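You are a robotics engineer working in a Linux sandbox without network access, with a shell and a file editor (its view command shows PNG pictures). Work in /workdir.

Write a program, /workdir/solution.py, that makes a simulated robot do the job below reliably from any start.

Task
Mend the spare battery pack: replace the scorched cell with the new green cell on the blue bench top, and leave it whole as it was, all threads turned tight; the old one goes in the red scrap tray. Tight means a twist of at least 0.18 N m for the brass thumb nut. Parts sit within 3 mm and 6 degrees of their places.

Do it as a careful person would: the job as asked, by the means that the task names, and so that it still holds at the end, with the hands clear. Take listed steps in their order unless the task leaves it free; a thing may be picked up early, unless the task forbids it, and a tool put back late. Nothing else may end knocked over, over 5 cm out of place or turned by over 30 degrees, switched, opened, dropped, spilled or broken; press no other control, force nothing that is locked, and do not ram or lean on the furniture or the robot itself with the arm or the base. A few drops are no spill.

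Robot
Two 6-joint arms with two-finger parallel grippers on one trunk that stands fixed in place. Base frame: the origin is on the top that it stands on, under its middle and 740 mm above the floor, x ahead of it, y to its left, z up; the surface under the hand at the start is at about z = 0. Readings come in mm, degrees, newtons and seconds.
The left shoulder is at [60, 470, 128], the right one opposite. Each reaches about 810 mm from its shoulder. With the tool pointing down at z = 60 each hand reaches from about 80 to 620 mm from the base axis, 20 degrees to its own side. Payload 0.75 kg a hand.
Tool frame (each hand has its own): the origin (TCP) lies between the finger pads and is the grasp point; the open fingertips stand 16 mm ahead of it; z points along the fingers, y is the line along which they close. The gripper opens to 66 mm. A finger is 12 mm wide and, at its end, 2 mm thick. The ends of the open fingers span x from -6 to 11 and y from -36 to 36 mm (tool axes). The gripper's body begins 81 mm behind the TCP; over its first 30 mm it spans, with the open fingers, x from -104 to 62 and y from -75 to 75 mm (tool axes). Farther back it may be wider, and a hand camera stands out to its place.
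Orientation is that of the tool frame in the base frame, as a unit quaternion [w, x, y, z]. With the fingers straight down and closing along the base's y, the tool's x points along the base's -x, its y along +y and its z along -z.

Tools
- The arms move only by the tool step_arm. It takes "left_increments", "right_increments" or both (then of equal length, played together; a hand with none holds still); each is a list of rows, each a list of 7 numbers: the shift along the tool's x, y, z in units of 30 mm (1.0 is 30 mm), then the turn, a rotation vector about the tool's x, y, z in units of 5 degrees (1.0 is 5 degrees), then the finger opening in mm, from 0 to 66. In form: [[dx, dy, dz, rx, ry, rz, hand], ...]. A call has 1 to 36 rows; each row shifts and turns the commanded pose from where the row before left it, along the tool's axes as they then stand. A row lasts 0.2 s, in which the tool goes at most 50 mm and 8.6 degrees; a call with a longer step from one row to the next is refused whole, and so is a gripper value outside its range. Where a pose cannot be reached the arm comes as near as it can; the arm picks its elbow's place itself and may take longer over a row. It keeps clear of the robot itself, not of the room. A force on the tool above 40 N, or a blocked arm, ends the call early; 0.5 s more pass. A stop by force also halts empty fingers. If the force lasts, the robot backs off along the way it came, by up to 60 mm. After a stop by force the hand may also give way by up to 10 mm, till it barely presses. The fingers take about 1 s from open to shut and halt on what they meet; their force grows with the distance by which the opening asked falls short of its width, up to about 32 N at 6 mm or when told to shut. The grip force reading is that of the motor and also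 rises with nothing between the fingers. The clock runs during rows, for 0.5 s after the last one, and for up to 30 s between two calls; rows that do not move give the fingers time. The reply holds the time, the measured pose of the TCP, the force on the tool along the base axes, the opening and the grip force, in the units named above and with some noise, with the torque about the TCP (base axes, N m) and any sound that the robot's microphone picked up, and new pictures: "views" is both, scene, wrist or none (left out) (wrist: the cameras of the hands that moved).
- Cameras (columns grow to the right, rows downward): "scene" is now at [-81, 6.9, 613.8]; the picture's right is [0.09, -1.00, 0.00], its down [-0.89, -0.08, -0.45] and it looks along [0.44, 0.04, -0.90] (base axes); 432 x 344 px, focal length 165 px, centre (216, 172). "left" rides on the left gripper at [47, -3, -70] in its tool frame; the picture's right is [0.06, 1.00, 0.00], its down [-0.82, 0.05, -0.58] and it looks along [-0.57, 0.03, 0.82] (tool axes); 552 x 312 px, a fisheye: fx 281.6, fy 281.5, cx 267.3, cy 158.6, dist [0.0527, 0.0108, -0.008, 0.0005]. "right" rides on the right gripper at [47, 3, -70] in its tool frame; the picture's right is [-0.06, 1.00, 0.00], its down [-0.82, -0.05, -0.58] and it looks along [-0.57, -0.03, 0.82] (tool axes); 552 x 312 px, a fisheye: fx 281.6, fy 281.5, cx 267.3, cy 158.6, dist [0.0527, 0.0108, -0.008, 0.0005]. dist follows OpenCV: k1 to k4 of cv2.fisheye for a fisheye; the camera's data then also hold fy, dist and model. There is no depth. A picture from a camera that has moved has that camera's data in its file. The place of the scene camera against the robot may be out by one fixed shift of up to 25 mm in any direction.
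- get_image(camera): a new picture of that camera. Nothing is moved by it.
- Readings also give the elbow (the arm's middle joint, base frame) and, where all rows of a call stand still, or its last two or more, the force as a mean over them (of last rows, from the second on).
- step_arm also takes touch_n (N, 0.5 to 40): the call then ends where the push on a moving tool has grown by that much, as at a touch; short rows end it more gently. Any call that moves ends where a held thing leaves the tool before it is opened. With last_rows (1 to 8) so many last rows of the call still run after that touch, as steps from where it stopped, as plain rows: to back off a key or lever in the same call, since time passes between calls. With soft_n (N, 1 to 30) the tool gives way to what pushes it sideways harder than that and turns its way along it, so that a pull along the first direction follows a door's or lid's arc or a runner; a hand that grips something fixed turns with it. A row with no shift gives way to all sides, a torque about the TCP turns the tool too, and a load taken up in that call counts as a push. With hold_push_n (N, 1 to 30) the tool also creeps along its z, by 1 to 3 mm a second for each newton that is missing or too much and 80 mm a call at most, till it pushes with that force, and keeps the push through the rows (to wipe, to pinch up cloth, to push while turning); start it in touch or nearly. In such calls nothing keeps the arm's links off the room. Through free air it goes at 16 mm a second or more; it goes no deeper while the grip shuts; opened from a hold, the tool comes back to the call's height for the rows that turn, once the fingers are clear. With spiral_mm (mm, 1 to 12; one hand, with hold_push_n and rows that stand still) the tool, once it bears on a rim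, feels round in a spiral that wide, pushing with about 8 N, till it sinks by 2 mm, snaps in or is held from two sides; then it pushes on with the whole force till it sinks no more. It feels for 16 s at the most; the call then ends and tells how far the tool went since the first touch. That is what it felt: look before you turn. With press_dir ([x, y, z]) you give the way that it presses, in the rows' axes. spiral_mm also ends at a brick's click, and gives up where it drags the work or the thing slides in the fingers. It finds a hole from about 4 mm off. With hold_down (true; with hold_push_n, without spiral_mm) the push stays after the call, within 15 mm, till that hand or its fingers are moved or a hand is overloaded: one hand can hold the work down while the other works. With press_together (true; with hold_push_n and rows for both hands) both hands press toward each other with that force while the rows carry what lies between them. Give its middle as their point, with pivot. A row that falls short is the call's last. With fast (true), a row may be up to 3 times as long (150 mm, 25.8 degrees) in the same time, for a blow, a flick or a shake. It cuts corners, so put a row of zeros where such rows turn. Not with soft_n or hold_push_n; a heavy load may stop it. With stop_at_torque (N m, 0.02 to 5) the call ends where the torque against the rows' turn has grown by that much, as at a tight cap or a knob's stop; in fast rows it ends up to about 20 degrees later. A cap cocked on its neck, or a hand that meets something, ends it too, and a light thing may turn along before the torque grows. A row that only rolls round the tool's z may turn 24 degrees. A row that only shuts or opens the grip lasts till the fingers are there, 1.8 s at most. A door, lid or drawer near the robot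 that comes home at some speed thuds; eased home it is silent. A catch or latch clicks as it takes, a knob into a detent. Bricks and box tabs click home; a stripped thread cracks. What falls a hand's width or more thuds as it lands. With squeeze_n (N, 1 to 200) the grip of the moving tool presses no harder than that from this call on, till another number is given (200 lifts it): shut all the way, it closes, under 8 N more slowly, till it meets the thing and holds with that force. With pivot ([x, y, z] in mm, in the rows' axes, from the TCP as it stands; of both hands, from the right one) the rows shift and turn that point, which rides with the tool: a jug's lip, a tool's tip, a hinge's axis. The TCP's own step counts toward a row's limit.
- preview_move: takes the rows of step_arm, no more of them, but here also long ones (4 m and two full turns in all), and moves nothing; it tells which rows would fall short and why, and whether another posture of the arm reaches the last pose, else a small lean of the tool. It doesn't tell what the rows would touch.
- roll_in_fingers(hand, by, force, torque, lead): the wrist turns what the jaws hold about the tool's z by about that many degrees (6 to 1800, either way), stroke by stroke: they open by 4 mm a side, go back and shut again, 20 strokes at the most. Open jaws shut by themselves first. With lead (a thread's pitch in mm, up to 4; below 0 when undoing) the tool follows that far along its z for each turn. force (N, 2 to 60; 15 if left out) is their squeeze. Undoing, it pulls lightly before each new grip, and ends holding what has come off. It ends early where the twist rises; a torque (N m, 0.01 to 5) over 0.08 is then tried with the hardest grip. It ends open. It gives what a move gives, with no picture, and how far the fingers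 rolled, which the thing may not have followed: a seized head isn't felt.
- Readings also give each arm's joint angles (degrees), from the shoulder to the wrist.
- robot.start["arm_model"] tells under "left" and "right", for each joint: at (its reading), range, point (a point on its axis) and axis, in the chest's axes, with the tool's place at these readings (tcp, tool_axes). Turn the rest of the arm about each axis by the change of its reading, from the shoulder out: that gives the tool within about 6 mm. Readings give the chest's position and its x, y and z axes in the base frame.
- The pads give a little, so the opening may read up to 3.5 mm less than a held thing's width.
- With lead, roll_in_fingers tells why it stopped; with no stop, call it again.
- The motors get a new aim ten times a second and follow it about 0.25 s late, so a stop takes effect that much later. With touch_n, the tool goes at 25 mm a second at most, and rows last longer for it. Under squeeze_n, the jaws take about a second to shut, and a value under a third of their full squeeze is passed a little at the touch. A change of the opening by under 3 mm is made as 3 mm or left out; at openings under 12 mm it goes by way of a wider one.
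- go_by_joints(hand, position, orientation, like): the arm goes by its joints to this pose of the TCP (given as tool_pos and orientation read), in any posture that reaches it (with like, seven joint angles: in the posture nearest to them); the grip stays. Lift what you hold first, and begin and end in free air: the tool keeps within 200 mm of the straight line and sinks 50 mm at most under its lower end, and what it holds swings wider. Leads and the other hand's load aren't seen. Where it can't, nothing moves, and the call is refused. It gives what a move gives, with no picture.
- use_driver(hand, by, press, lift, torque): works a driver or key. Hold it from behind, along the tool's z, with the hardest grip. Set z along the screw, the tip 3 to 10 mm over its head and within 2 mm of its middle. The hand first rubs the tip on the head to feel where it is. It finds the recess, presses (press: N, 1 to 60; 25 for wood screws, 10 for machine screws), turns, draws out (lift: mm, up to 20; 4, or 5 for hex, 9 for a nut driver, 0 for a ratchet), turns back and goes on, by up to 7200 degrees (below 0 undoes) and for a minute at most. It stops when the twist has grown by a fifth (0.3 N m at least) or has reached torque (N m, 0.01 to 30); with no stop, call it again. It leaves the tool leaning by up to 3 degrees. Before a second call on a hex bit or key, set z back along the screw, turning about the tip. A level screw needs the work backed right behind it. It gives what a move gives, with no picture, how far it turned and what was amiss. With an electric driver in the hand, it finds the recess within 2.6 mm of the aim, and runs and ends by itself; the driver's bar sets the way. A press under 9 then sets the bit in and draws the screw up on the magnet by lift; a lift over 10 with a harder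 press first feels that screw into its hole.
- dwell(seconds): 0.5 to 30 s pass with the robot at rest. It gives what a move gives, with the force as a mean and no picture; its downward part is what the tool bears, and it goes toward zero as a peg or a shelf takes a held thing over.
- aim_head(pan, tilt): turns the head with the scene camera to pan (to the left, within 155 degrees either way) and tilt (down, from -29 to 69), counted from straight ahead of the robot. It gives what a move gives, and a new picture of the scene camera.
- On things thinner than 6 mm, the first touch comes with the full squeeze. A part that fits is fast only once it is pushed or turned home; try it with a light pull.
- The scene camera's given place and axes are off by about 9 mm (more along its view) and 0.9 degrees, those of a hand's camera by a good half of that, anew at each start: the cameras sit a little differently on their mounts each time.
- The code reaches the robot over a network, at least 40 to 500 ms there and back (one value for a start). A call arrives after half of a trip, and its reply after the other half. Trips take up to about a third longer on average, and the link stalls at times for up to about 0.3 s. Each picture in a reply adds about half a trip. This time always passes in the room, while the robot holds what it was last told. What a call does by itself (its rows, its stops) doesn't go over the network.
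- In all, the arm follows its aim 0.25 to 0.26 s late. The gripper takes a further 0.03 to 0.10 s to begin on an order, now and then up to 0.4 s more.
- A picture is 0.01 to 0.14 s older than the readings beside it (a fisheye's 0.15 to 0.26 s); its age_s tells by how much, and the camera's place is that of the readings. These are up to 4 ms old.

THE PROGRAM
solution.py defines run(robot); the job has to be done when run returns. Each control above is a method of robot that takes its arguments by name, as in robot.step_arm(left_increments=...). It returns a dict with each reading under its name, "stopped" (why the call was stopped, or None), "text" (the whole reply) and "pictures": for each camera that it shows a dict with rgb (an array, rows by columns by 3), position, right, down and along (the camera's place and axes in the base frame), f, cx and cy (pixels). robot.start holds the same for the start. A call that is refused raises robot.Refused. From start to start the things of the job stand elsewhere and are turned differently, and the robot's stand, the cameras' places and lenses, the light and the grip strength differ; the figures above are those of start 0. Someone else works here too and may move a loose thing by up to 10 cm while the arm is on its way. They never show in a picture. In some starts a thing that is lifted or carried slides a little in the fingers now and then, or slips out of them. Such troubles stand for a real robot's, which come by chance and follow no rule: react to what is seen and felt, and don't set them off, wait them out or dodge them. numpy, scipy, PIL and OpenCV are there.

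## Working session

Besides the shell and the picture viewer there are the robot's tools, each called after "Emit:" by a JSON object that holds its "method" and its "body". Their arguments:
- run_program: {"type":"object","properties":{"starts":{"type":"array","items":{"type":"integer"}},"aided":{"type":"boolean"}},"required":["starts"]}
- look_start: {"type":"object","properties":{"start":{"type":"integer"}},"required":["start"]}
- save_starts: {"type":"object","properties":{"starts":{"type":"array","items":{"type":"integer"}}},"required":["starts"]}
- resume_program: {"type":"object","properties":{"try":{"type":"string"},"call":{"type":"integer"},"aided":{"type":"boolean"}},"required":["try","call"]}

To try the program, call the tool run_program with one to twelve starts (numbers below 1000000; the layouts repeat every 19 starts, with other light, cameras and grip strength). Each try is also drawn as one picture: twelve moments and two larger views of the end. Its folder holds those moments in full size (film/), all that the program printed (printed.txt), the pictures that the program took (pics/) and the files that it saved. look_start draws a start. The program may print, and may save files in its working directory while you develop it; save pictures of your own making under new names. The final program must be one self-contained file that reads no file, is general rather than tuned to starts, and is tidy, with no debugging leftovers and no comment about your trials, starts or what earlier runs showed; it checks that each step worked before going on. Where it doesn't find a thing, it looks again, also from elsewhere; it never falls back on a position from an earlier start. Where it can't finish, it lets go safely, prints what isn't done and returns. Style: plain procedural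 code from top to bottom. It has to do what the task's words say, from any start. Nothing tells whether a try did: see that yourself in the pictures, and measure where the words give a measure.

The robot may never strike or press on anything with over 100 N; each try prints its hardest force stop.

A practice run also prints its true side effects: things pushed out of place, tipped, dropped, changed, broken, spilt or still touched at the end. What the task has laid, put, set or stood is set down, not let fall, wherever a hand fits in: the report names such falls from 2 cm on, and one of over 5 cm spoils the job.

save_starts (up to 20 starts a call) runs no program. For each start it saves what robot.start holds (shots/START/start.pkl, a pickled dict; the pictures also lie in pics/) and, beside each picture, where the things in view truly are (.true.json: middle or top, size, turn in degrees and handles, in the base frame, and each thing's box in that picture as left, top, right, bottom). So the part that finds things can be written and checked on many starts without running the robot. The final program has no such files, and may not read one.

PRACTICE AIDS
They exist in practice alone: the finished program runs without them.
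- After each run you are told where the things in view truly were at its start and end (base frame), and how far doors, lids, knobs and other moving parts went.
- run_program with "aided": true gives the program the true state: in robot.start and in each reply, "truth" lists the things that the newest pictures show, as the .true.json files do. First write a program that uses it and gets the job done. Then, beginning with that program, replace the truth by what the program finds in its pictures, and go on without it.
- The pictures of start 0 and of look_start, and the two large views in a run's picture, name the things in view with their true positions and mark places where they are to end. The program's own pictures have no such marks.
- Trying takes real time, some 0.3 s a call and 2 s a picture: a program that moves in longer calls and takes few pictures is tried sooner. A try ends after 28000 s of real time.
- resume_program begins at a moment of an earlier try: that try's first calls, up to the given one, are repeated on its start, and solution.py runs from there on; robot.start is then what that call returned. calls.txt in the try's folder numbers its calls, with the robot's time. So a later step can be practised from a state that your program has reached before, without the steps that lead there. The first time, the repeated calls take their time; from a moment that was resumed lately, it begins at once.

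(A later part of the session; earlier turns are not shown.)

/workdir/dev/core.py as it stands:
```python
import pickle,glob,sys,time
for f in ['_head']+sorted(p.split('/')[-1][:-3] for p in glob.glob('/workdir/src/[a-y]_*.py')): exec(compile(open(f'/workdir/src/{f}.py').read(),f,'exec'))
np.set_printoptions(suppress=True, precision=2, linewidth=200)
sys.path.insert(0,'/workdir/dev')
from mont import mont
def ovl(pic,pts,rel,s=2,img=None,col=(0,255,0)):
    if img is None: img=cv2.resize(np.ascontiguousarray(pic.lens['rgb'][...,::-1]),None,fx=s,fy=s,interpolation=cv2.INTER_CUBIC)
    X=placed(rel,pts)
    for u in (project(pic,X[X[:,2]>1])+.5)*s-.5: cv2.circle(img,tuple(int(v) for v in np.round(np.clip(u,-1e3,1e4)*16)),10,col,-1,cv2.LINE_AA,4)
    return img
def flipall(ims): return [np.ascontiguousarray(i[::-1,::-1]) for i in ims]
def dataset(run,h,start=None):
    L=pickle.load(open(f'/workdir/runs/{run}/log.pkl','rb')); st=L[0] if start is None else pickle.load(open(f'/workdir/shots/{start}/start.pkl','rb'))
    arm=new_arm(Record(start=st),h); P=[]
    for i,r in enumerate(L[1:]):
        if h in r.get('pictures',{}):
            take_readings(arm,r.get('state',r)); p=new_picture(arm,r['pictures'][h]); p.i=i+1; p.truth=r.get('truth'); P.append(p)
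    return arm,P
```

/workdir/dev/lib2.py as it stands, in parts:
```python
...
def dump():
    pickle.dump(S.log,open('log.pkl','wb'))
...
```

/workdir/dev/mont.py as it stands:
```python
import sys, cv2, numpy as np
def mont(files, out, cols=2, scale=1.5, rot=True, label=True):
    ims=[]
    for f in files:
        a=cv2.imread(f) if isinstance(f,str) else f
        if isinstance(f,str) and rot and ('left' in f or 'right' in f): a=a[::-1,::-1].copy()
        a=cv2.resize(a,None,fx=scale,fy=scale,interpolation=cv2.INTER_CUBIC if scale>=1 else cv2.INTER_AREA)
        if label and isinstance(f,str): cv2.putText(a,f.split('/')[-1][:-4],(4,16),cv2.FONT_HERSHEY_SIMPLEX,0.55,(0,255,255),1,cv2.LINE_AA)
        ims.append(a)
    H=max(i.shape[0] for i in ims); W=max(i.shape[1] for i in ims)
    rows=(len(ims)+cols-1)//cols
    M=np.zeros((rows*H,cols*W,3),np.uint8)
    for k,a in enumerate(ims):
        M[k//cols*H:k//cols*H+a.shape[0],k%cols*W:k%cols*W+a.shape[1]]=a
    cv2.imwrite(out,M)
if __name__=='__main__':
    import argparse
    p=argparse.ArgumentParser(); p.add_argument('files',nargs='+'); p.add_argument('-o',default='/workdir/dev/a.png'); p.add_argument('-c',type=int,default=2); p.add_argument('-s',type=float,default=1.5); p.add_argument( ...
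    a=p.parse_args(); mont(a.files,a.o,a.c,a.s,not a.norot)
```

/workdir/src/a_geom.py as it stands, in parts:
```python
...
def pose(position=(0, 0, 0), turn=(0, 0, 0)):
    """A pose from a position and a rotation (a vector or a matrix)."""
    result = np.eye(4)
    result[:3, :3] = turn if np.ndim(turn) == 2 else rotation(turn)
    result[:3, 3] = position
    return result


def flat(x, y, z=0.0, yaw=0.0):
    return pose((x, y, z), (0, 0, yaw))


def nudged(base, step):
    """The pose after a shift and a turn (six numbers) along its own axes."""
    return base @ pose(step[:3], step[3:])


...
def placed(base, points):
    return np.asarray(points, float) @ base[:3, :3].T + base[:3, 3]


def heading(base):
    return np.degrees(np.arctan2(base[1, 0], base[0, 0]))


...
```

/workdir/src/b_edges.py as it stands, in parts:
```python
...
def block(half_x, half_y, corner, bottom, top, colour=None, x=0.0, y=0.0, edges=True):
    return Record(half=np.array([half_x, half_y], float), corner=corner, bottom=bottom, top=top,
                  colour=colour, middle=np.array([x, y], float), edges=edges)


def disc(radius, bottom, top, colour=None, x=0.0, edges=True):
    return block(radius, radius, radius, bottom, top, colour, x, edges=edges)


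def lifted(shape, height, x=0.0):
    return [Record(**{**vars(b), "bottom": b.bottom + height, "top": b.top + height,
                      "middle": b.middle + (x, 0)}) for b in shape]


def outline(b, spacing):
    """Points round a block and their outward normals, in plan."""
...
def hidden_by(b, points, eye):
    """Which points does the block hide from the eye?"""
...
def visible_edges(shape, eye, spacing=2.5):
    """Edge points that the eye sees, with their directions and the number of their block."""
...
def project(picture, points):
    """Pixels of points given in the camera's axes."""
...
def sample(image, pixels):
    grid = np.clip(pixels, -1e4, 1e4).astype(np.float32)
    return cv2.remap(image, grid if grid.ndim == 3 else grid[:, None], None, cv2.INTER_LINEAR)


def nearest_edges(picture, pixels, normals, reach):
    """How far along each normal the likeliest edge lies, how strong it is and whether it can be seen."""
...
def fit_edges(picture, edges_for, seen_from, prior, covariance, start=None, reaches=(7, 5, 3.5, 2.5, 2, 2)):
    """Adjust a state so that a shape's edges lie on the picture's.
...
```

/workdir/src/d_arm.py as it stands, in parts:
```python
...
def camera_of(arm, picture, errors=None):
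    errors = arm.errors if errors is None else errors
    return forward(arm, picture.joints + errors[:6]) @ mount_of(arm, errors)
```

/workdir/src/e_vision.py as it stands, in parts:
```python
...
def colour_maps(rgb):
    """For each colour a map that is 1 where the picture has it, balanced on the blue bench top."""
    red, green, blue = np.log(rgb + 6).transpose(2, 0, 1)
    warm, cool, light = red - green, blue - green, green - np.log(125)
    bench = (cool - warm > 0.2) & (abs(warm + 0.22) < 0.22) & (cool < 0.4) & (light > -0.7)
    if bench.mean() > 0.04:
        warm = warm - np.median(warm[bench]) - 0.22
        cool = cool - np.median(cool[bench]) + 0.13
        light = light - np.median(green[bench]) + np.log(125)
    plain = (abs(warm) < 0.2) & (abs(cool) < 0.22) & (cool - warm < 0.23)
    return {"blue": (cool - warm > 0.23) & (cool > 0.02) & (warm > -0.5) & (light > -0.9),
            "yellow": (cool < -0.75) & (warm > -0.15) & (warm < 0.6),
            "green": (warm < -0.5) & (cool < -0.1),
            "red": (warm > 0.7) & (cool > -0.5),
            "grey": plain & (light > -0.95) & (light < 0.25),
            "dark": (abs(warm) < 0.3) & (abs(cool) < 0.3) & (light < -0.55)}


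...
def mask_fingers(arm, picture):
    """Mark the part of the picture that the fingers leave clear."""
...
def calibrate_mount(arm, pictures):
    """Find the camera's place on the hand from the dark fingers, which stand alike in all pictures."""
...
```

View /workdir/dev/a.png

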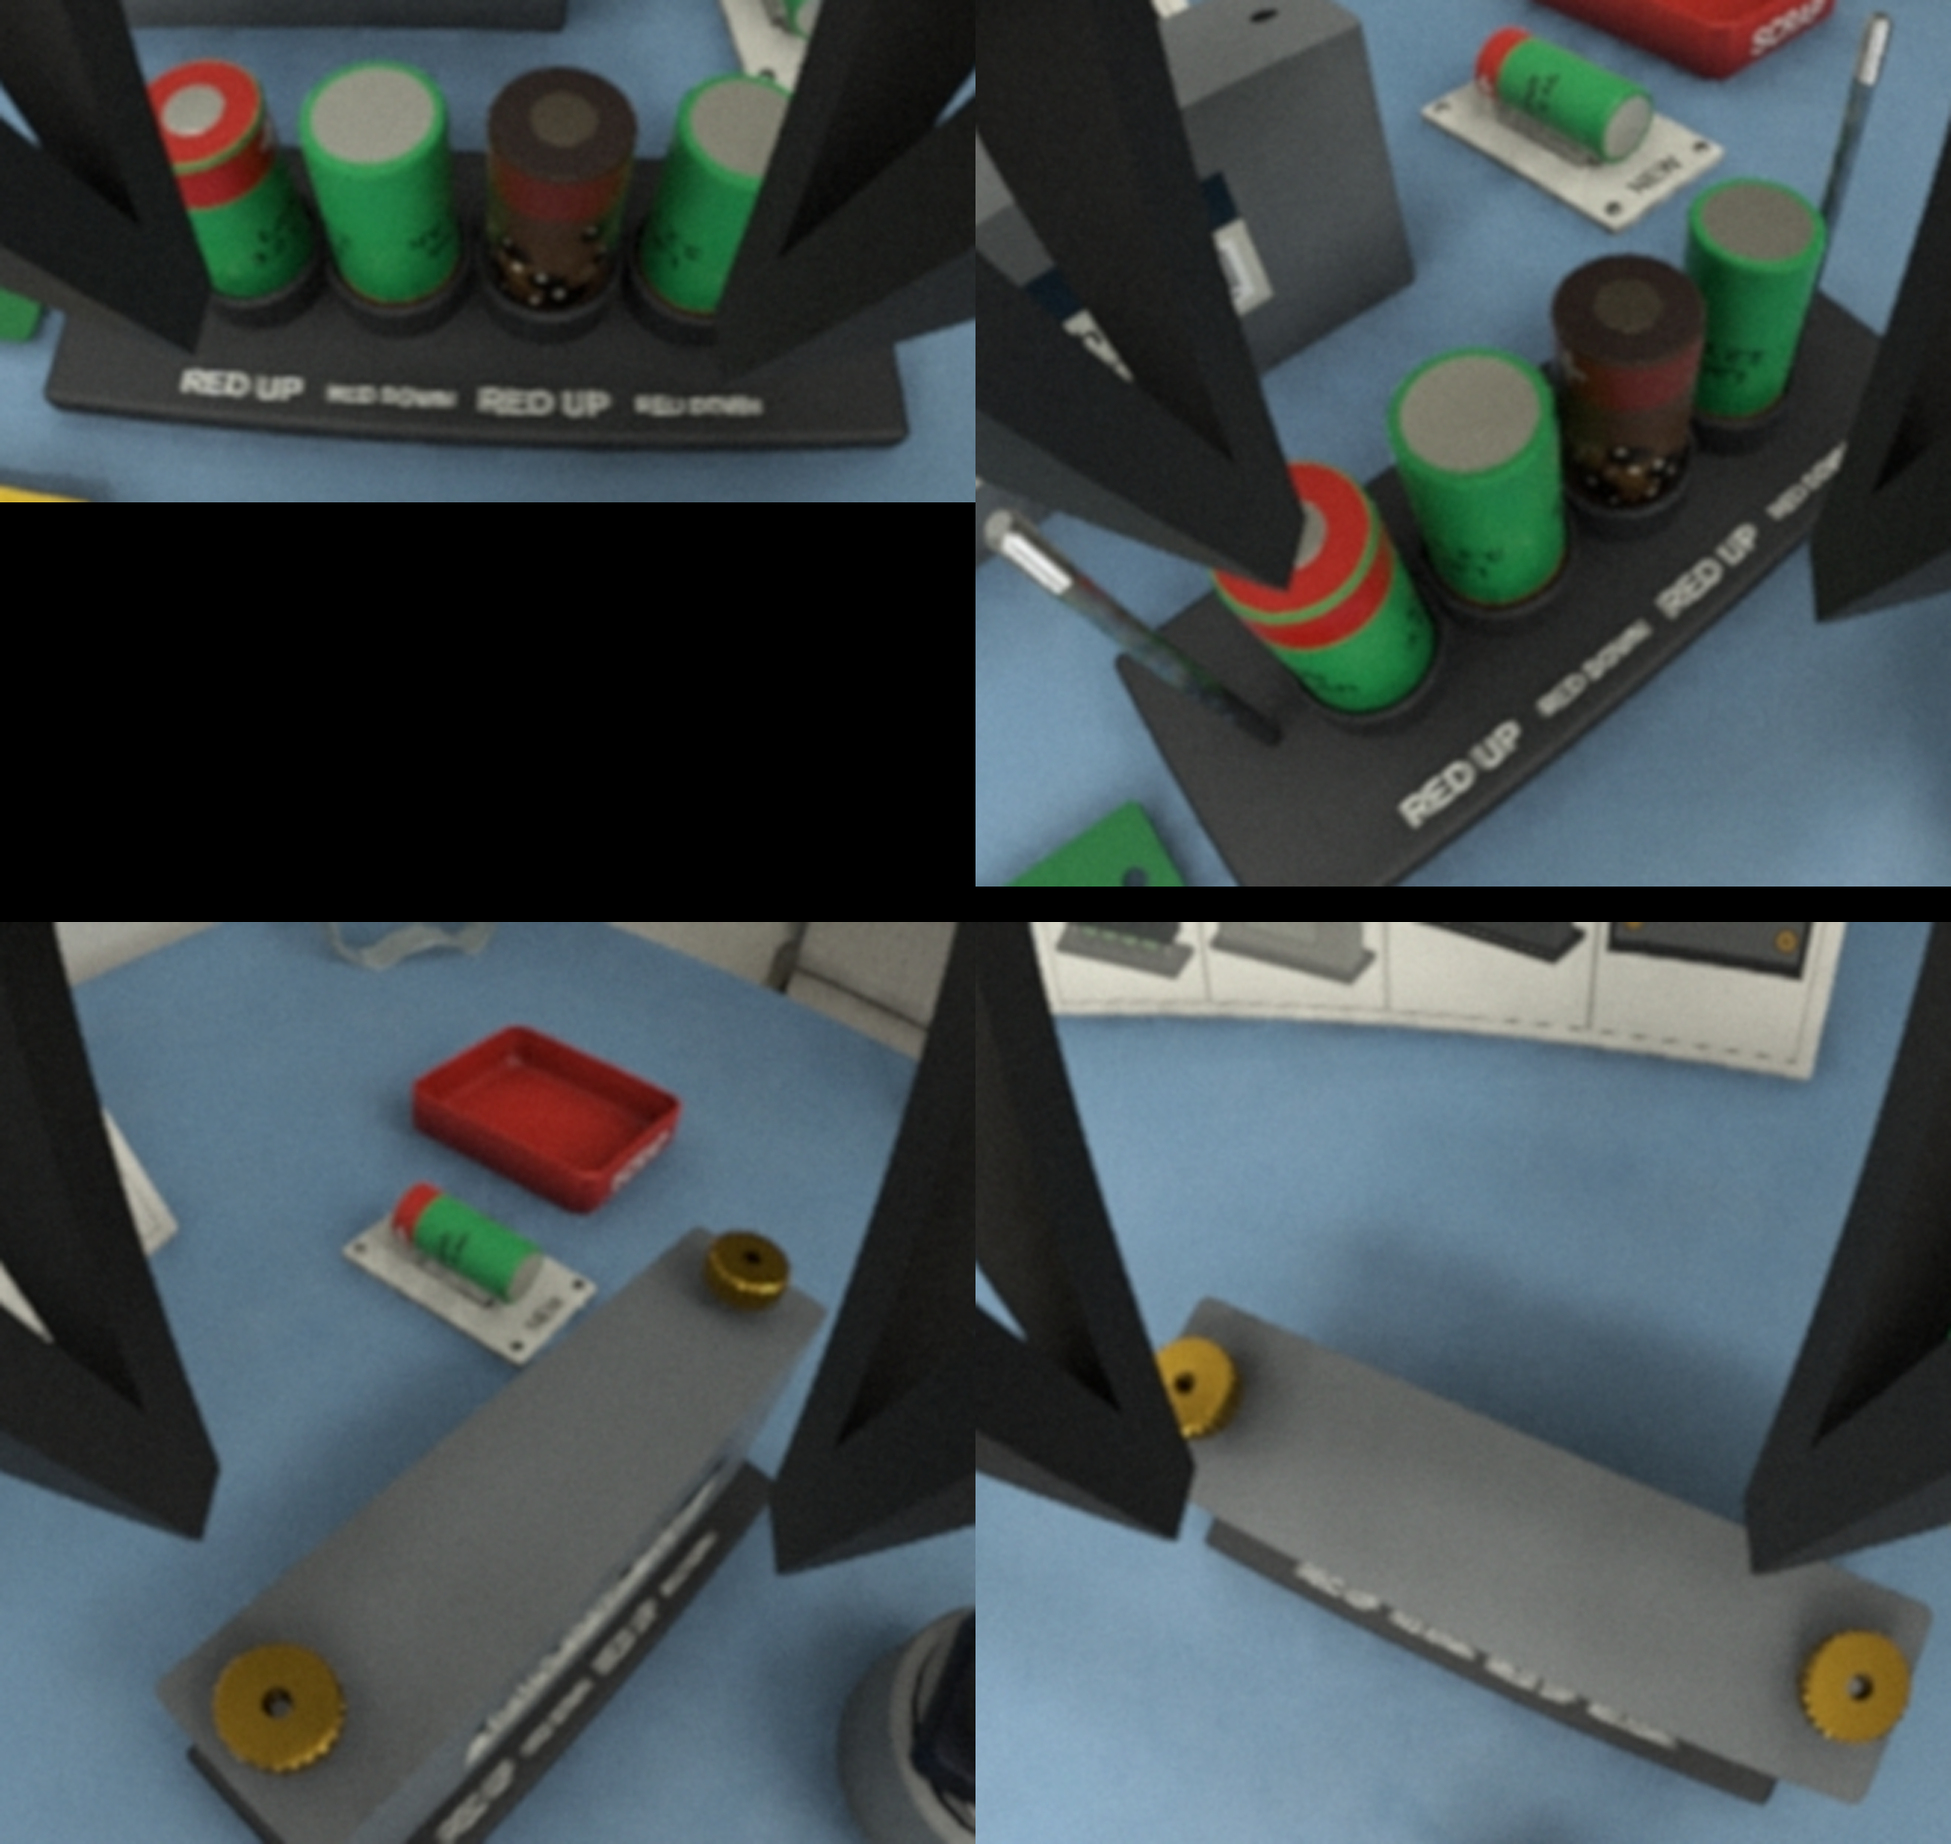

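```bash
cd /workdir; cat > src/f_find.py <<'E'

# ------------------------------------------------------------------ finding things

def new_thing(name, shape, place=None, turns=180, doubt=(8, 8, 0.3, 0.15, 0.15, 4)):
    """turns: through how many degrees its look changes when it is turned about the upright."""
    return Record(name=name, shape=shape, pose=place, turns=turns, doubt=np.array(doubt, float))


def colour_probes(shape):
    """Points that should and should not show a colour: (colour, points, weight) for each group."""
    groups = []
    for b in shape:
        if b.colour is None:
            continue
        plan, normals = outline(b, b.half.sum() / 7)
        inside = np.vstack([plan - 3 * normals, (plan[::2] - b.middle) * (0.8, 0.4) + b.middle])
        for z in (b.bottom, b.top):
            for ring, weight in ((inside, 1.0), (plan + 5 * normals, -0.5)):
                points = np.c_[ring, np.full(len(ring), z)]
                for other in shape:
                    if other is not b and other.top > max(z, other.bottom) and weight > 0:
                        points = points[~hidden_by(other, points, np.array([0.0, 0.0, 1e5]))]
                if len(points):
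                    groups.append((b.colour, points, weight / len(ring)))
    return groups


def colour_votes(picture, colour, pixels):
    """1 where the colour shows, -1 where it does not and 0 where nothing can be seen."""
    return sample((2 * picture.colours[colour].astype(np.float32) - 1) * picture.clear, pixels)


def colour_match(picture, shape, relative):
    """How well the colours agree with a shape at a pose in the camera's axes, from -1 to 1."""
    agreed = seen = 1e-6
    for colour, points, weight in colour_probes(shape):
        pixels = project(picture, placed(relative, points))
        agreed += weight * colour_votes(picture, colour, pixels).sum()
        seen += abs(weight) * sample(picture.clear, pixels).sum()
    return agreed / seen


def search(picture, camera, thing, around, span, count=3):
    """The likeliest poses of a thing by its colours, in the plane of a pose and within span of it."""
    cell = 2.0 if span < 130 else 4.0
    reach, size = int(135 / cell), 2 * int(span / cell) + 1
    steps = (np.arange(size + 2 * reach) - reach - size // 2) * cell
    yaws = np.arange(0, max(thing.turns, 1), 4.0) - thing.turns // 8 * 4
    scores, total, layers = np.zeros((len(yaws), size, size), np.float32), 0.0, {}
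    for colour, points, weight in colour_probes(thing.shape):
        if (colour, points[0, 2]) not in layers:
            plane = np.stack(np.broadcast_arrays(steps[:, None], steps, points[0, 2]), -1)
            layers[colour, points[0, 2]] = colour_votes(
                picture, colour, project(picture, placed(inv(camera) @ around, plane)))
        layer = layers[colour, points[0, 2]] * np.float32(weight)
        total += abs(weight) * len(points)
        for score, yaw in zip(scores, yaws):
            for i, j in np.rint(placed(flat(0, 0, 0, yaw), points)[:, :2] / cell).astype(int) + reach:
                score += layer[i:i + size, j:j + size]
    steps = steps[reach:reach + size]
    best = scores.max(0) / total - 0.1 * np.hypot(steps[:, None], steps) / span
    poses = []
    while len(poses) < count and best.max() > 0.1:
        i, j = np.unravel_index(best.argmax(), best.shape)
        poses.append(around @ flat(steps[i], steps[j], 0, yaws[scores[:, i, j].argmax()]))
        best[np.hypot(steps[:, None] - steps[i], steps - steps[j]) < 14] = -1
    return poses


def fit_thing(arm, picture, thing, place, tracked):
    """Fit a thing's pose, and with it the arm's errors, to a picture."""
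    doubt = arm.doubt.copy()
    if not tracked:
        doubt[12:], doubt[:, 12:] = 0, 0
        doubt[12:, 12:] = np.diag(thing.doubt ** 2)
    moved = norm((picture.joints - arm.last_view)[:5])
    doubt += np.diag(np.r_[np.full(6, 0.0004 + 0.00002 * moved ** 2), np.zeros(6), 0.04, 0.04, 0, 0, 0, 0.01])

    def seen_from(state):
        return inv(camera_of(arm, picture, state)) @ nudged(place, state[12:])

    fit = fit_edges(picture, lambda eye: visible_edges(thing.shape, eye), seen_from,
                    np.r_[arm.errors, np.zeros(6)], doubt)
    fit.pose = nudged(place, fit.state[12:])
    fit.colour = colour_match(picture, thing.shape, seen_from(fit.state))
    fit.merit = fit.support * max(fit.colour, 0) * (1.1 if tracked else 1)
    return fit


def best_fit(arm, picture, thing, around, span):
    """The best believable fit near a pose, or None."""
    starts = search(picture, camera_of(arm, picture), thing, around, span) if span else []
    fits = [fit_thing(arm, picture, thing, place, False) for place in starts]
    if thing.pose is not None:
        fits.append(fit_thing(arm, picture, thing, thing.pose, arm.subject is thing))
    return max((f for f in fits if f.share > 0.4 and f.colour > 0.35 and f.support > 8),
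               key=lambda f: f.merit, default=None)


def adopt(arm, picture, thing, fit):
    arm.errors, arm.doubt = fit.state[:12], fit.covariance
    arm.subject, arm.last_view, thing.pose = thing, picture.joints, fit.pose
E
cat > dev/t11.py <<'E'
exec(open('/workdir/dev/core.py').read())
CLOSED=PLATE+lifted(HOOD[:1],14)+lifted(NUT,116,-92)+lifted(NUT,116,92)
ims=[];OUT={}
for run in ('005_start0','005_start4','005_start16'):
    arm,P=dataset(run,'left'); Q=[p for p in P if p.width>65]
    calibrate_mount(arm,Q[:4]); [mask_fingers(arm,p) for p in P]
    pack=new_thing('pack',CLOSED); OUT[run]=[]
    for p in P[4:]:
        t=time.time()
        f=best_fit(arm,p,pack,flat(200,120) if pack.pose is None else pack.pose,300 if pack.pose is None else 100)
        if f is None: print(p.i,None); continue
        adopt(arm,p,pack,f); rel=inv(camera_of(arm,p))@pack.pose; OUT[run].append((p,rel))
        if run=='005_start0' or p is P[-1]: print(p.i,f.pose[:3,3],round(heading(f.pose),1),'sh %.2f col %.2f sup %.0f'%(f.share,f.colour,f.support),arm.errors[:6],arm.mount[:3,:3]@arm.errors[6:9],round(time.time()-t,1))
        if len(OUT[run]) in(1,12): ims.append(ovl(p,visible_edges(CLOSED,inv(rel)[:3,3])[0],rel,1.7))
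    pickle.dump((arm,OUT[run]),open(f'/workdir/dev/{run}.pkl','wb'))
mont(flipall(ims),'dev/a.png',2,1)
E
python3 dev/t11.py
```

```text
13 None
16 [175.01  48.97  -0.  ] 81.0 sh 0.84 col 0.52 sup 276 [-0.02 -0.22 -0.16 -0.38 -0.06 -1.23] [-3.66 -3.32 -0.04] 0.9
19 [173.25  50.18  -0.01] 82.4 sh 0.84 col 0.51 sup 258 [-0.05 -0.22 -0.16  0.01  0.35  0.16] [-3.68 -3.21 -0.08] 1.0
22 [171.66  51.15  -0.01] 83.9 sh 0.71 col 0.44 sup 318 [-0.17 -0.32  0.02  0.56  0.58  1.81] [-3.67 -3.18 -0.09] 1.2
25 [171.62  50.41  -0.  ] 83.8 sh 0.69 col 0.48 sup 293 [-0.28 -0.23 -0.11  0.82  0.62  1.69] [-3.79 -3.05 -0.16] 1.1
28 [171.49  51.03   0.01] 83.9 sh 0.77 col 0.43 sup 341 [-0.29 -0.31 -0.21  0.88  0.95  1.72] [-3.8  -3.32 -0.13] 1.0
31 [171.29  50.93   0.  ] 84.2 sh 0.68 col 0.60 sup 391 [-0.31 -0.29 -0.27  1.07  1.06  1.9 ] [-3.91 -3.55 -0.18] 0.9
34 [171.15  50.94   0.01] 84.2 sh 0.69 col 0.54 sup 385 [-0.35 -0.32 -0.27  1.18  1.09  1.89] [-3.98 -3.71 -0.18] 1.0
37 [171.2   51.58   0.  ] 84.1 sh 0.90 col 0.41 sup 364 [-0.58 -0.31 -0.12  1.48  1.01  1.66] [-4.02 -3.85 -0.22] 1.0
40 [171.11  51.41   0.  ] 84.2 sh 0.69 col 0.53 sup 360 [-0.67 -0.31 -0.3   1.62  1.07  1.65] [-4.04 -3.92 -0.21] 1.5
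43 [171.17  51.37   0.01] 84.2 sh 0.78 col 0.55 sup 424 [-0.65 -0.28 -0.22  1.59  1.03  1.65] [-4.09 -3.89 -0.22] 1.5
46 [171.15  51.32   0.  ] 84.2 sh 0.82 col 0.55 sup 341 [-0.69 -0.21 -0.19  1.65  1.04  1.64] [-4.09 -3.93 -0.22] 1.1
49 [171.29  51.3   -0.  ] 84.2 sh 0.75 col 0.54 sup 339 [-0.65 -0.24 -0.27  1.59  1.1   1.6 ] [-4.09 -3.88 -0.24] 0.9
52 [171.31  51.37  -0.  ] 84.2 sh 0.79 col 0.58 sup 395 [-0.65 -0.24 -0.28  1.58  1.09  1.63] [-4.08 -3.88 -0.24] 0.9
55 [171.37  51.43  -0.  ] 84.3 sh 0.79 col 0.54 sup 290 [-0.65 -0.21 -0.24  1.53  1.14  1.69] [-4.08 -3.89 -0.27] 0.9
58 [171.44  51.31  -0.  ] 84.3 sh 0.72 col 0.50 sup 398 [-0.66 -0.26 -0.34  1.57  1.1   1.72] [-4.12 -3.86 -0.28] 0.9
61 [171.42  51.25  -0.01] 84.3 sh 0.82 col 0.53 sup 256 [-0.6  -0.18 -0.31  1.52  1.06  1.85] [-4.13 -3.88 -0.28] 0.9
64 [171.44  51.26  -0.01] 84.3 sh 0.79 col 0.54 sup 403 [-0.63 -0.21 -0.25  1.45  1.01  1.74] [-4.13 -3.86 -0.28] 0.9
67 [171.4   51.36  -0.01] 84.4 sh 0.77 col 0.47 sup 260 [-0.48 -0.22 -0.28  1.33  0.95  1.87] [-4.15 -3.87 -0.3 ] 0.8
70 [171.36  51.33  -0.01] 84.4 sh 0.76 col 0.54 sup 474 [-0.58 -0.29 -0.22  1.36  0.98  1.94] [-4.14 -3.88 -0.31] 1.0
73 [171.29  51.41  -0.01] 84.6 sh 0.80 col 0.52 sup 331 [-0.27 -0.29 -0.24  1.03  0.89  2.33] [-4.2  -3.87 -0.34] 1.3
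76 [171.24  51.37  -0.01] 84.6 sh 0.73 col 0.47 sup 433 [-0.35 -0.3  -0.24  1.12  1.03  2.3 ] [-4.16 -3.86 -0.35] 0.9
79 [171.43  51.41  -0.01] 84.6 sh 0.77 col 0.54 sup 284 [-0.48 -0.32 -0.25  1.34  0.9   2.  ] [-4.16 -3.85 -0.34] 0.8
82 [171.56  51.54  -0.02] 84.6 sh 0.77 col 0.50 sup 439 [-0.46 -0.24 -0.25  1.3   1.02  2.04] [-4.14 -3.81 -0.34] 0.9
88 None
94 [204.37  90.3   -0.01] -51.3 sh 0.64 col 0.47 sup 319 [-0.48 -0.02 -0.26  1.61  1.03 -1.53] [-3.5  -1.99  0.09] 1.1
94 [209.82 101.58   0.16] -79.5 sh 0.72 col 0.49 sup 359 [-0.17  0.22 -0.5   0.31 -1.64  6.4 ] [-1.51  0.25  5.17] 1.3
```

```bash
cd /workdir; cat > dev/t12.py <<'E'
exec(open('/workdir/dev/core.py').read())
def cmap(rgb):
    c=colour_maps(cv2.GaussianBlur(rgb.astype(np.float32),(0,0),0.7)); im=np.zeros(rgb.shape,np.uint8)+np.uint8((255,0,255))
    for k,col in (('grey',(170,170,170)),('dark',(30,30,30)),('blue',(255,150,80)),('yellow',(0,220,255)),('green',(0,200,0)),('red',(0,0,255))): im[c[k]]=col
    im[c['grey']&c['dark']]=(90,90,90)
    return im
if __name__=='__main__':
  fs=['runs/005_start0/pics/015_left.png','runs/005_start4/pics/035_left.png','runs/005_start16/pics/035_left.png','runs/010_start0/pics/528_left.png','runs/010_start0/pics/490_left.png','runs/009_start0/pics/158_left.png']+[f'shots/{s}/pics/000_left.png' for s in (3,8,13,15)]
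  ims=[]
  for f in fs:
    if not glob.glob(f): f=sorted(glob.glob(f[:-12]+'*left.png'))[11]
    a=cv2.imread(f); ims+=[a,cmap(a[...,::-1])]
  mont(flipall(ims),'dev/a.png',4,0.75)
E
python3 dev/t12.py
```

```text
(no output)
```

View /workdir/dev/a.png

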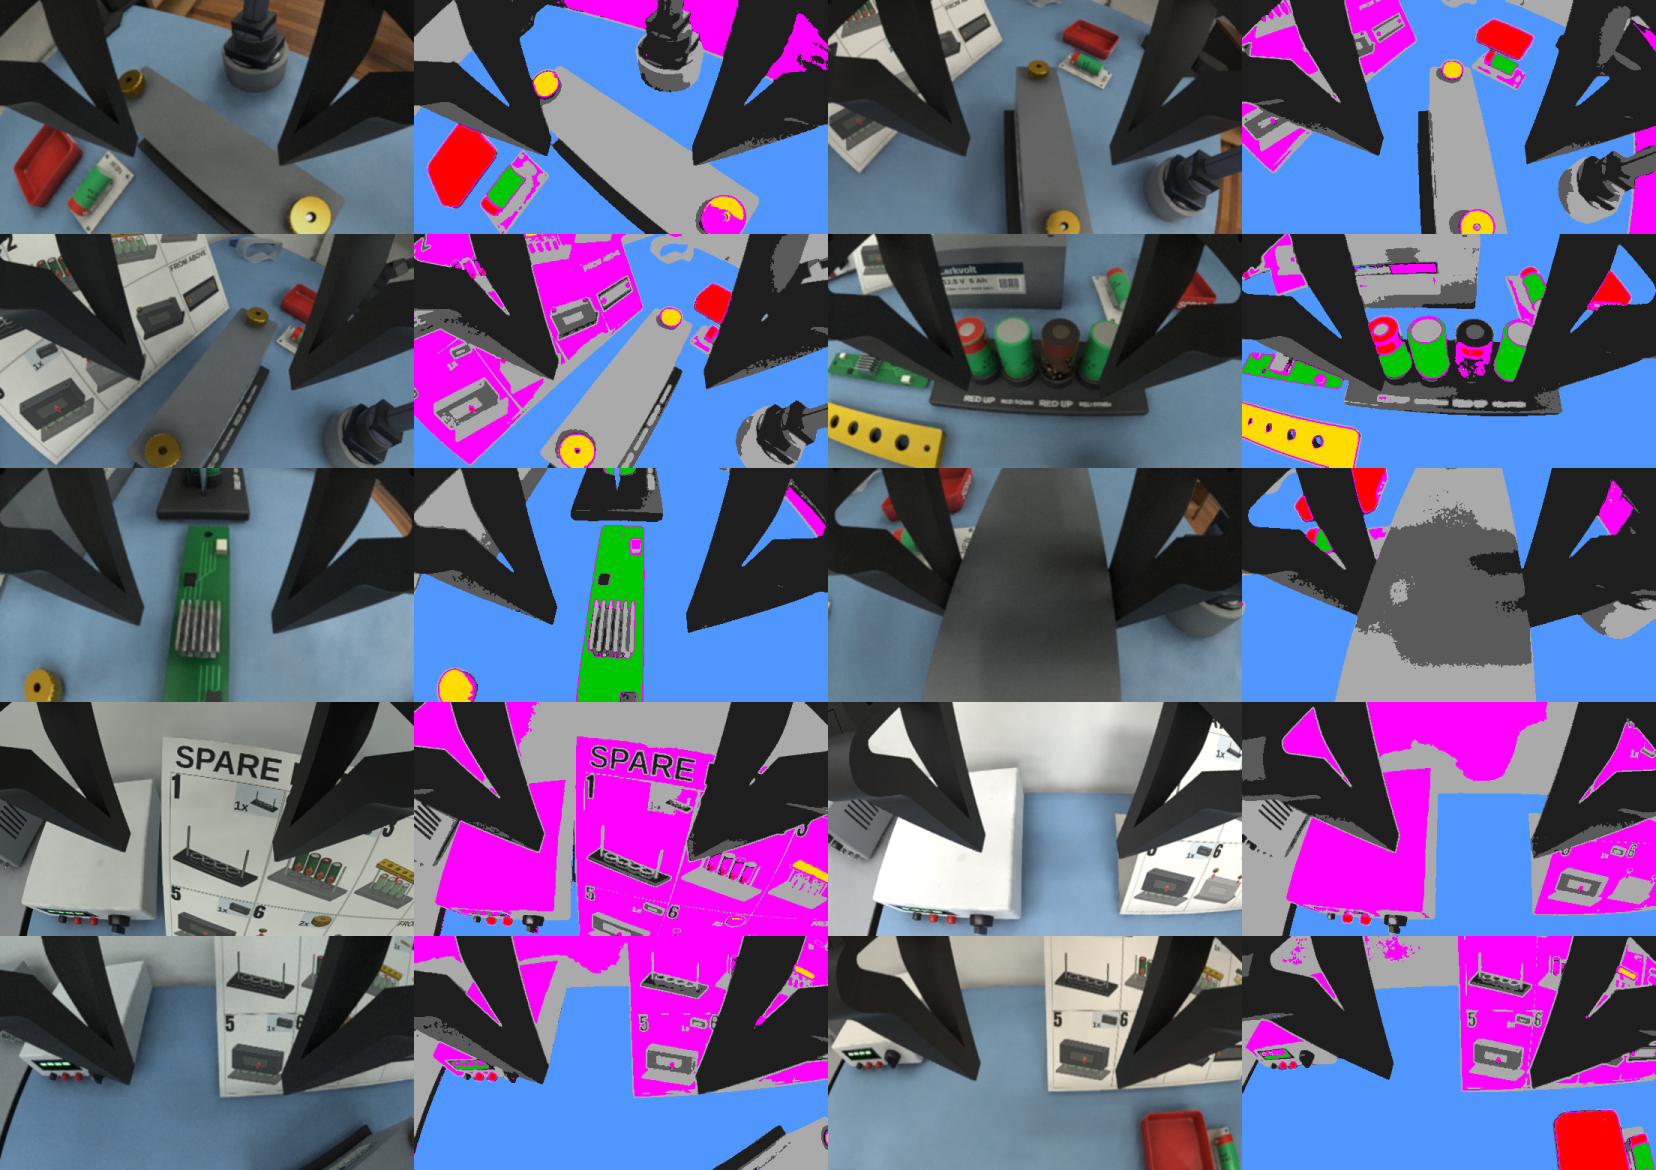

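```bash
cd /workdir; python3 - <<'E'
import re
p='src/e_vision.py'; s=open(p).read()
s=s.replace('''"yellow": (cool < -0.75) & (warm > -0.15) & (warm < 0.6),''','''"yellow": (cool < np.where(light > 0.35, -0.25, -0.75)) & (warm > -0.15) & (warm < 0.6),''')
open(p,'w').write(s)
p='src/f_find.py'; s=open(p).read()
s=s.replace('''    agreed = seen = 1e-6
    for colour, points, weight in colour_probes(shape):
        pixels = project(picture, placed(relative, points))
        agreed += weight * colour_votes(picture, colour, pixels).sum()
        seen += abs(weight) * sample(picture.clear, pixels).sum()
    return agreed / seen
''','''    eye, agreed, seen = inv(relative)[:3, 3], 0.0, 1e-6
    for colour, points, weight in colour_probes(shape):
        shown = np.ones(len(points), bool)
        for b in shape:
            if b.top > b.bottom and (b.colour == colour) == (weight < 0):
                shown &= ~hidden_by(b, points if weight > 0 else 3 * points - 2 * eye, eye)
        pixels = project(picture, placed(relative, points))
        agreed += weight * colour_votes(picture, colour, pixels)[shown].sum()
        seen += abs(weight) * sample(picture.clear, pixels)[shown].sum()
    return agreed / seen
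''')
open(p,'w').write(s)
E
cat > dev/dims.py <<'E'
def bundle(views,make,par,its=6,sig=1.5,quiet=False):
    "views: [pic,rel,key]; make(par,key)->shape"
    names=list(par); p0=np.array([par[n] for n in names],float); x=p0.copy()
    for it in range(its):
        H=np.eye(len(x))/sig**2; g=-(x-p0)/sig**2; keep=[]; tot=[]
        for v in views:
            pic,rel,key=v[:3]; sh=make(dict(zip(names,x)),key); eye=inv(rel)[:3,3]
            pts,dirs,bl=visible_edges(sh,eye,2.0); px=project(pic,placed(rel,pts)); tg=project(pic,placed(rel,pts+.1*dirs))-px; n=tg[:,::-1]*(1,-1)/norm(tg,axis=1,keepdims=True)
            off,st,cl=nearest_edges(pic,px,n,3 if it<3 else 2); u=cl&(st>3)
            d=lambda q,r=rel:((project(pic,placed(r,q))-px)*n).sum(1)/.01
            A=np.stack([d(pts,nudged(rel,s)) for s in np.eye(6)*.01],1); B=[]
            G=lambda S,f:np.array([getattr(b,f) for b in S])[bl]
            for k in range(len(x)):
                s2=make(dict(zip(names,x+.01*np.eye(len(x))[k])),key); D=lambda f:G(s2,f)-G(sh,f)
                o=pts[:,:2]-G(sh,'middle'); sg=np.sign(o); inner=G(sh,'half')-G(sh,'corner')[:,None]; nn=o-np.clip(o,-inner,inner); nn/=norm(nn,axis=1,keepdims=True)+1e-9
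                dxy=D('middle')+sg*(D('half')-D('corner')[:,None])*(abs(nn)>1e-6)+nn*D('corner')[:,None]
                dz=np.where(abs(pts[:,2]-G(sh,'top'))<1e-6,D('top'),np.where(abs(pts[:,2]-G(sh,'bottom'))<1e-6,D('bottom'),0))
                B.append(d(pts+np.c_[dxy,dz]))
            B=np.stack(B,1); w=u*np.minimum(st/12,1)/(1+(off/(1.2 if it<3 else .7))**2)**2/4
            Haa=A.T@(A*w[:,None])+np.diag([.1,.1,.1,1,1,1]); Hab=A.T@(B*w[:,None]); ga=A.T@(w*off)
            H+=B.T@(B*w[:,None])-Hab.T@np.linalg.solve(Haa,Hab); g+=B.T@(w*off)-Hab.T@np.linalg.solve(Haa,ga); keep.append((Haa,Hab,ga)); tot.append((u*np.exp(-off**2)).sum()/cl.sum())
        dx=np.linalg.solve(H,g); x+=dx
        for v,(Haa,Hab,ga) in zip(views,keep): v[1]=nudged(v[1],np.linalg.solve(Haa,ga-Hab@dx))
    print('share',np.mean(tot).round(3),{n:'%.2f+-%.2f'%(a,b) for n,a,b in zip(names,x,np.sqrt(np.diag(inv(H))))})
    return dict(zip(names,x))
E
cat > dev/t13.py <<'E'
exec(open('/workdir/dev/core.py').read()); exec(open('/workdir/dev/dims.py').read())
def make(p,k):
    nut=[disc(p['nr'],p['nb'],132),disc(p['nh'],132,132)]
    return [block(p['px'],p['py'],p['pc'],p['pb'],p['pt']),block(p['hx'],p['hy'],p['hc'],p['hb'],p['ht'])]+lifted(nut,0,-92)+lifted(nut,0,92)
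for run in ('005_start0','005_start4','005_start16'):
    arm,V=pickle.load(open(f'/workdir/dev/{run}.pkl','rb')); V=[[p,r,0] for p,r in V]
    par=bundle(V,make,dict(nr=13,nb=116,nh=3.3,px=120,py=46,pc=3,pb=0,pt=14,hx=110.5,hy=27.5,hc=4,hb=14,ht=116),8)
    pickle.dump((arm,V),open(f'/workdir/dev/{run}b.pkl','wb'))
ims=[ovl(p,visible_edges(make(par,0),inv(r)[:3,3],4)[0],r,3)[:,300:1300] for p,r,_ in (V[3],V[17])]
mont(flipall(ims),'dev/a.png',2,0.9)
E
python3 dev/t13.py
```

```text
share 0.816 {'nr': '13.19+-0.05', 'nb': '116.79+-0.35', 'nh': '3.12+-0.12', 'px': '120.08+-0.33', 'py': '46.02+-0.12', 'pc': '4.01+-0.74', 'pb': '4.59+-0.96', 'pt': '11.78+-0.67', 'hx': '110.58+-0.15', 'hy': '27.56+-0.05', 'hc': '4.58+-0.34', 'hb': '14.74+-0.81', 'ht': '116.73+-0.20'}
share 0.877 {'nr': '13.15+-0.05', 'nb': '116.00+-1.50', 'nh': '3.17+-0.11', 'px': '119.92+-0.29', 'py': '45.60+-0.11', 'pc': '3.39+-0.61', 'pb': '3.63+-0.70', 'pt': '12.52+-0.57', 'hx': '110.68+-0.15', 'hy': '27.52+-0.05', 'hc': '4.51+-0.30', 'hb': '14.50+-0.61', 'ht': '116.67+-0.21'}
share 0.824 {'nr': '13.29+-0.04', 'nb': '116.90+-0.27', 'nh': '3.14+-0.11', 'px': '119.83+-0.29', 'py': '45.87+-0.11', 'pc': '3.59+-0.66', 'pb': '3.88+-0.70', 'pt': '12.90+-0.56', 'hx': '110.58+-0.12', 'hy': '27.50+-0.04', 'hc': '4.32+-0.30', 'hb': '14.15+-0.60', 'ht': '116.83+-0.15'}
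```

```bash
cd /workdir; cat > dev/t14.py <<'E'
exec(open('/workdir/dev/core.py').read()); exec(open('/workdir/dev/dims.py').read())
cal,_=pickle.load(open('/workdir/dev/005_start0.pkl','rb'))
arm,P=dataset('010_start0','left',0); arm.errors=cal.errors.copy(); arm.doubt=cal.doubt.copy(); [mask_fingers(arm,p) for p in P]
def make(p,k):
    plate=[block(119.9,45.8,3.6,3.3,12,'dark')]; studs=[disc(p['sr'],14,p['st'],x=x) for x in(-92,92)]
    cells=[b for x in SLOT_X for b in (disc(p['cr'],p['ut'],p['ct'],'green',x),disc(p['ur'],14,p['ut'],x=x))]
    sp=[block(p['sx'],p['sy'],p['sc'],p['sb'],p['sT'],'yellow'),*(disc(p['sh'],p['sT'],p['sT'],x=x) for x in SLOT_X),*(disc(p['so'],p['sT'],p['sT'],x=x) for x in(-92,92))]
    bo=[block(p['bx'],p['by'],p['bc'],p['bb'],p['bt'],'green'),block(p['kx'],p['ky'],.5,p['bt'],p['kt']),*(disc(p['bo'],p['bt'],p['bt'],x=x) for x in(-92,92))]
    return {'open':plate+studs+cells,'spacer':plate+studs+cells+sp,'board':plate+studs+cells+sp[:1]+bo,'S':lifted(sp,-76),'B':lifted(bo,-84.5)}[k]
par=dict(sr=3,st=126,cr=16,ut=26,ct=83,ur=19,sx=105,sy=22,sc=3,sb=82,sT=89,sh=10,so=4,bx=103,by=19,bc=3,bb=89,bt=92,kx=17,ky=12,kt=107,bo=4)
K='board board - - - board - - - - - - board board board - - B spacer spacer spacer spacer - - S open open open'.split()
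print(len(P),len(K)); V=[]
for p,k in zip(P,K):
    if k=='-': continue
    th=new_thing(k,make(par,k)); C=camera_of(arm,p); f=best_fit(arm,p,th,flat(172,51,0,85) if len(k)>1 else flat(*C[:2,3]),120)
    if f is None: print(p.i,k,None); continue
    print(p.i,k,f.pose[:3,3],round(heading(f.pose),1),'sh %.2f col %.2f sup %.0f'%(f.share,f.colour,f.support))
    V.append([p,inv(camera_of(arm,p,f.state))@f.pose,k])
par=bundle(V,make,par,10,2.5)
ims=[ovl(p,visible_edges(make(par,k),inv(r)[:3,3],3)[0],r,2.2,col=(255,0,255))[:,220:1000] for p,r,k in [V[i] for i in(1,4,7,-4,-3,-2)]]
mont(flipall(ims),'dev/a.png',3,0.85)
E
python3 dev/t14.py
```

```text
27 28
209 board [170.76  51.84  -0.  ] 83.9 sh 0.55 col 0.88 sup 572
213 board [170.65  51.9   -0.01] 83.9 sh 0.54 col 0.89 sup 574
229 board [170.6   51.89  -0.01] 83.9 sh 0.55 col 0.89 sup 579
262 board None
264 board None
267 board None
284 B None
290 spacer [169.99  40.02   0.05] 83.8 sh 0.60 col 0.66 sup 251
296 spacer [166.54  10.71   0.06] 83.9 sh 0.60 col 0.88 sup 196
298 spacer [166.32  11.05   0.05] 84.1 sh 0.57 col 0.83 sup 165
301 spacer None
318 S None
320 open None
322 open None
share 0.733 {'sr': '2.62+-0.13', 'st': '126.49+-0.57', 'cr': '16.24+-0.18', 'ut': '29.79+-0.81', 'ct': '83.00+-2.50', 'ur': '18.59+-0.16', 'sx': '104.84+-0.24', 'sy': '21.86+-0.07', 'sc': '4.96+-0.98', 'sb': '76.89+-0.66', 'sT': '90.08+-0.45', 'sh': '9.34+-0.05', 'so': '3.46+-0.67', 'bx': '102.58+-0.23', 'by': '18.79+-0.08', 'bc': '3.40+-1.05', 'bb': '89.00+-2.50', 'bt': '91.38+-0.43', 'kx': '15.78+-0.22', 'ky': '11.69+-0.15', 'kt': '105.64+-0.56', 'bo': '3.66+-0.20'}Traceback (most recent call last):
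  File "/workdir/dev/t14.py", line 20, in <module>
    ims=[ovl(p,visible_edges(make(par,k),inv(r)[:3,3],3)[0],r,2.2,col=(255,0,255))[:,220:1000] for p,r,k in [V[i] for i in(1,4,7,-4,-3,-2)]]
                                                                                                             ~^^^
IndexError: list index out of range
```

View /workdir/dev/a.png

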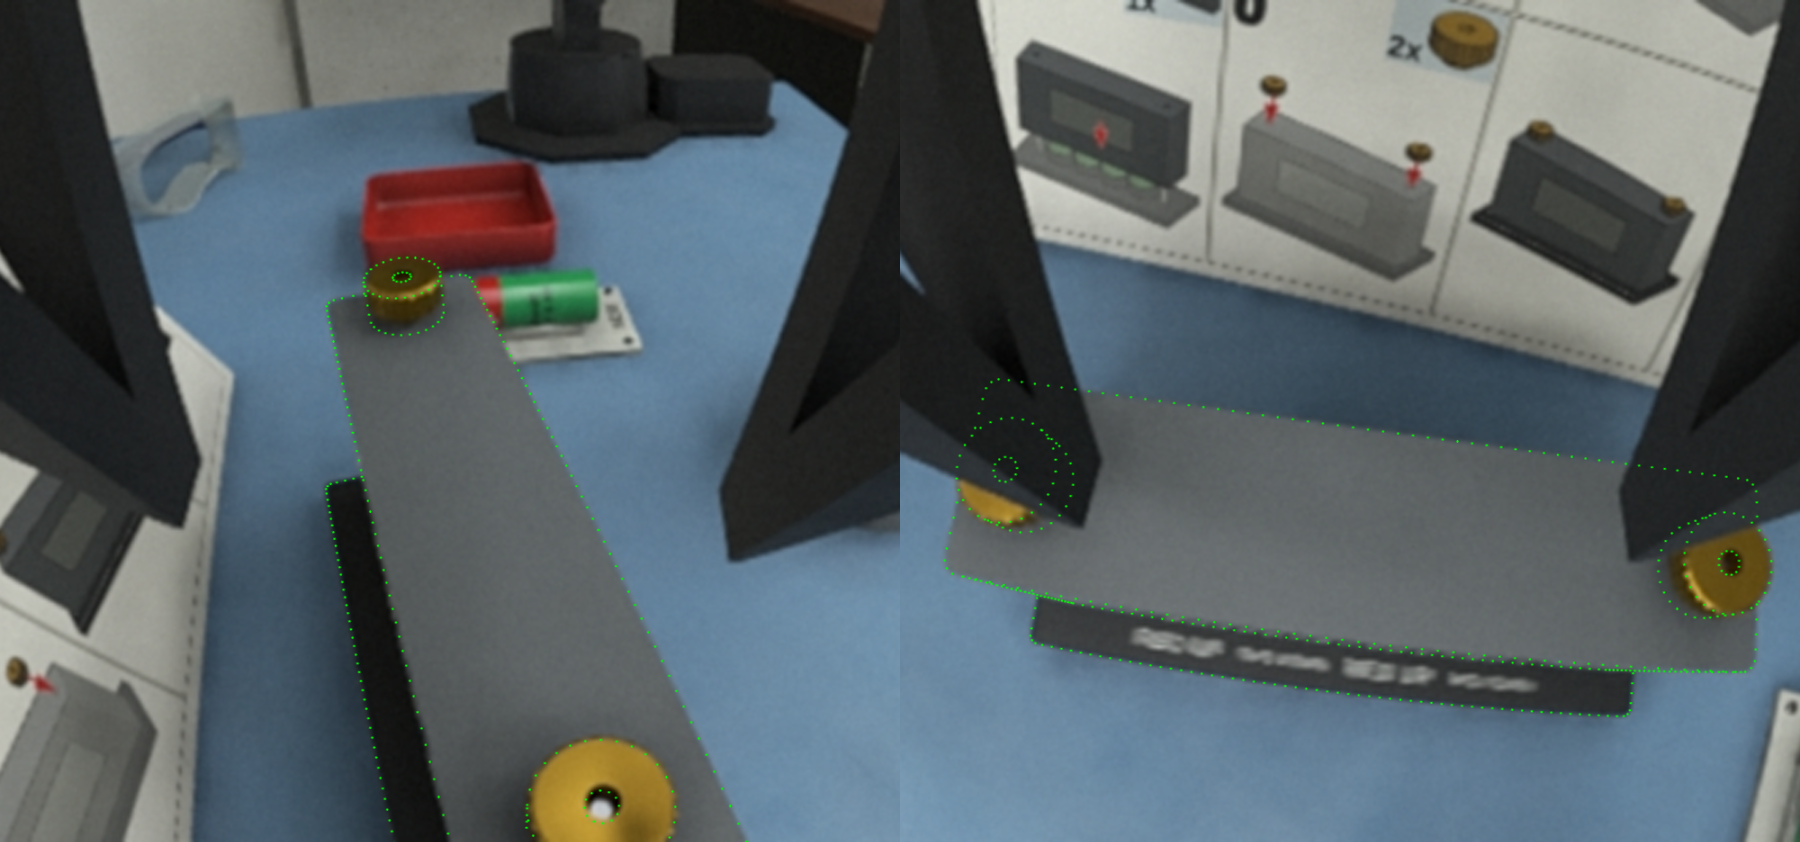

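```bash
cd /workdir; rm dev/a.png; sed -i "s/^K='board board - - - board/K='board - - - board/; s/sb=82,sT=89,sh=10/sb=77,sT=89,sh=9.4/; s/kx=17/kx=16/; s/ut=26/ut=28/" dev/t14.py; python3 dev/t14.py
```

```text
27 27
209 board [170.72  51.73   0.01] 84.0 sh 0.63 col 0.86 sup 649
225 board [170.51  51.79   0.01] 84.0 sh 0.63 col 0.88 sup 657
253 board [170.45  52.01   0.  ] 84.0 sh 0.63 col 0.86 sup 658
262 board None
264 board None
281 B [187.84 288.13   0.1 ] 83.5 sh 0.81 col 0.83 sup 171
284 spacer [170.51  51.78   0.01] 84.1 sh 0.65 col 0.94 sup 554
290 spacer [170.59  40.11   0.05] 83.9 sh 0.61 col 0.72 sup 250
296 spacer [166.48  11.63   0.05] 83.8 sh 0.79 col 0.89 sup 251
298 spacer [166.24  12.07   0.04] 84.1 sh 0.78 col 0.85 sup 217
315 S [ 97.72 262.15   0.14] 83.7 sh 0.82 col 0.98 sup 190
318 open None
320 open None
322 open None
share 0.773 {'sr': '2.61+-0.10', 'st': '126.32+-0.47', 'cr': '16.52+-0.15', 'ut': '30.65+-0.57', 'ct': '83.00+-2.50', 'ur': '18.68+-0.13', 'sx': '104.99+-0.19', 'sy': '21.94+-0.06', 'sc': '4.51+-0.70', 'sb': '76.49+-0.47', 'sT': '89.60+-0.37', 'sh': '9.32+-0.05', 'so': '3.48+-0.27', 'bx': '102.67+-0.21', 'by': '18.84+-0.07', 'bc': '3.42+-0.99', 'bb': '90.90+-0.53', 'bt': '90.99+-0.37', 'kx': '15.87+-0.16', 'ky': '12.05+-0.12', 'kt': '106.11+-0.48', 'bo': '3.62+-0.19'}
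```

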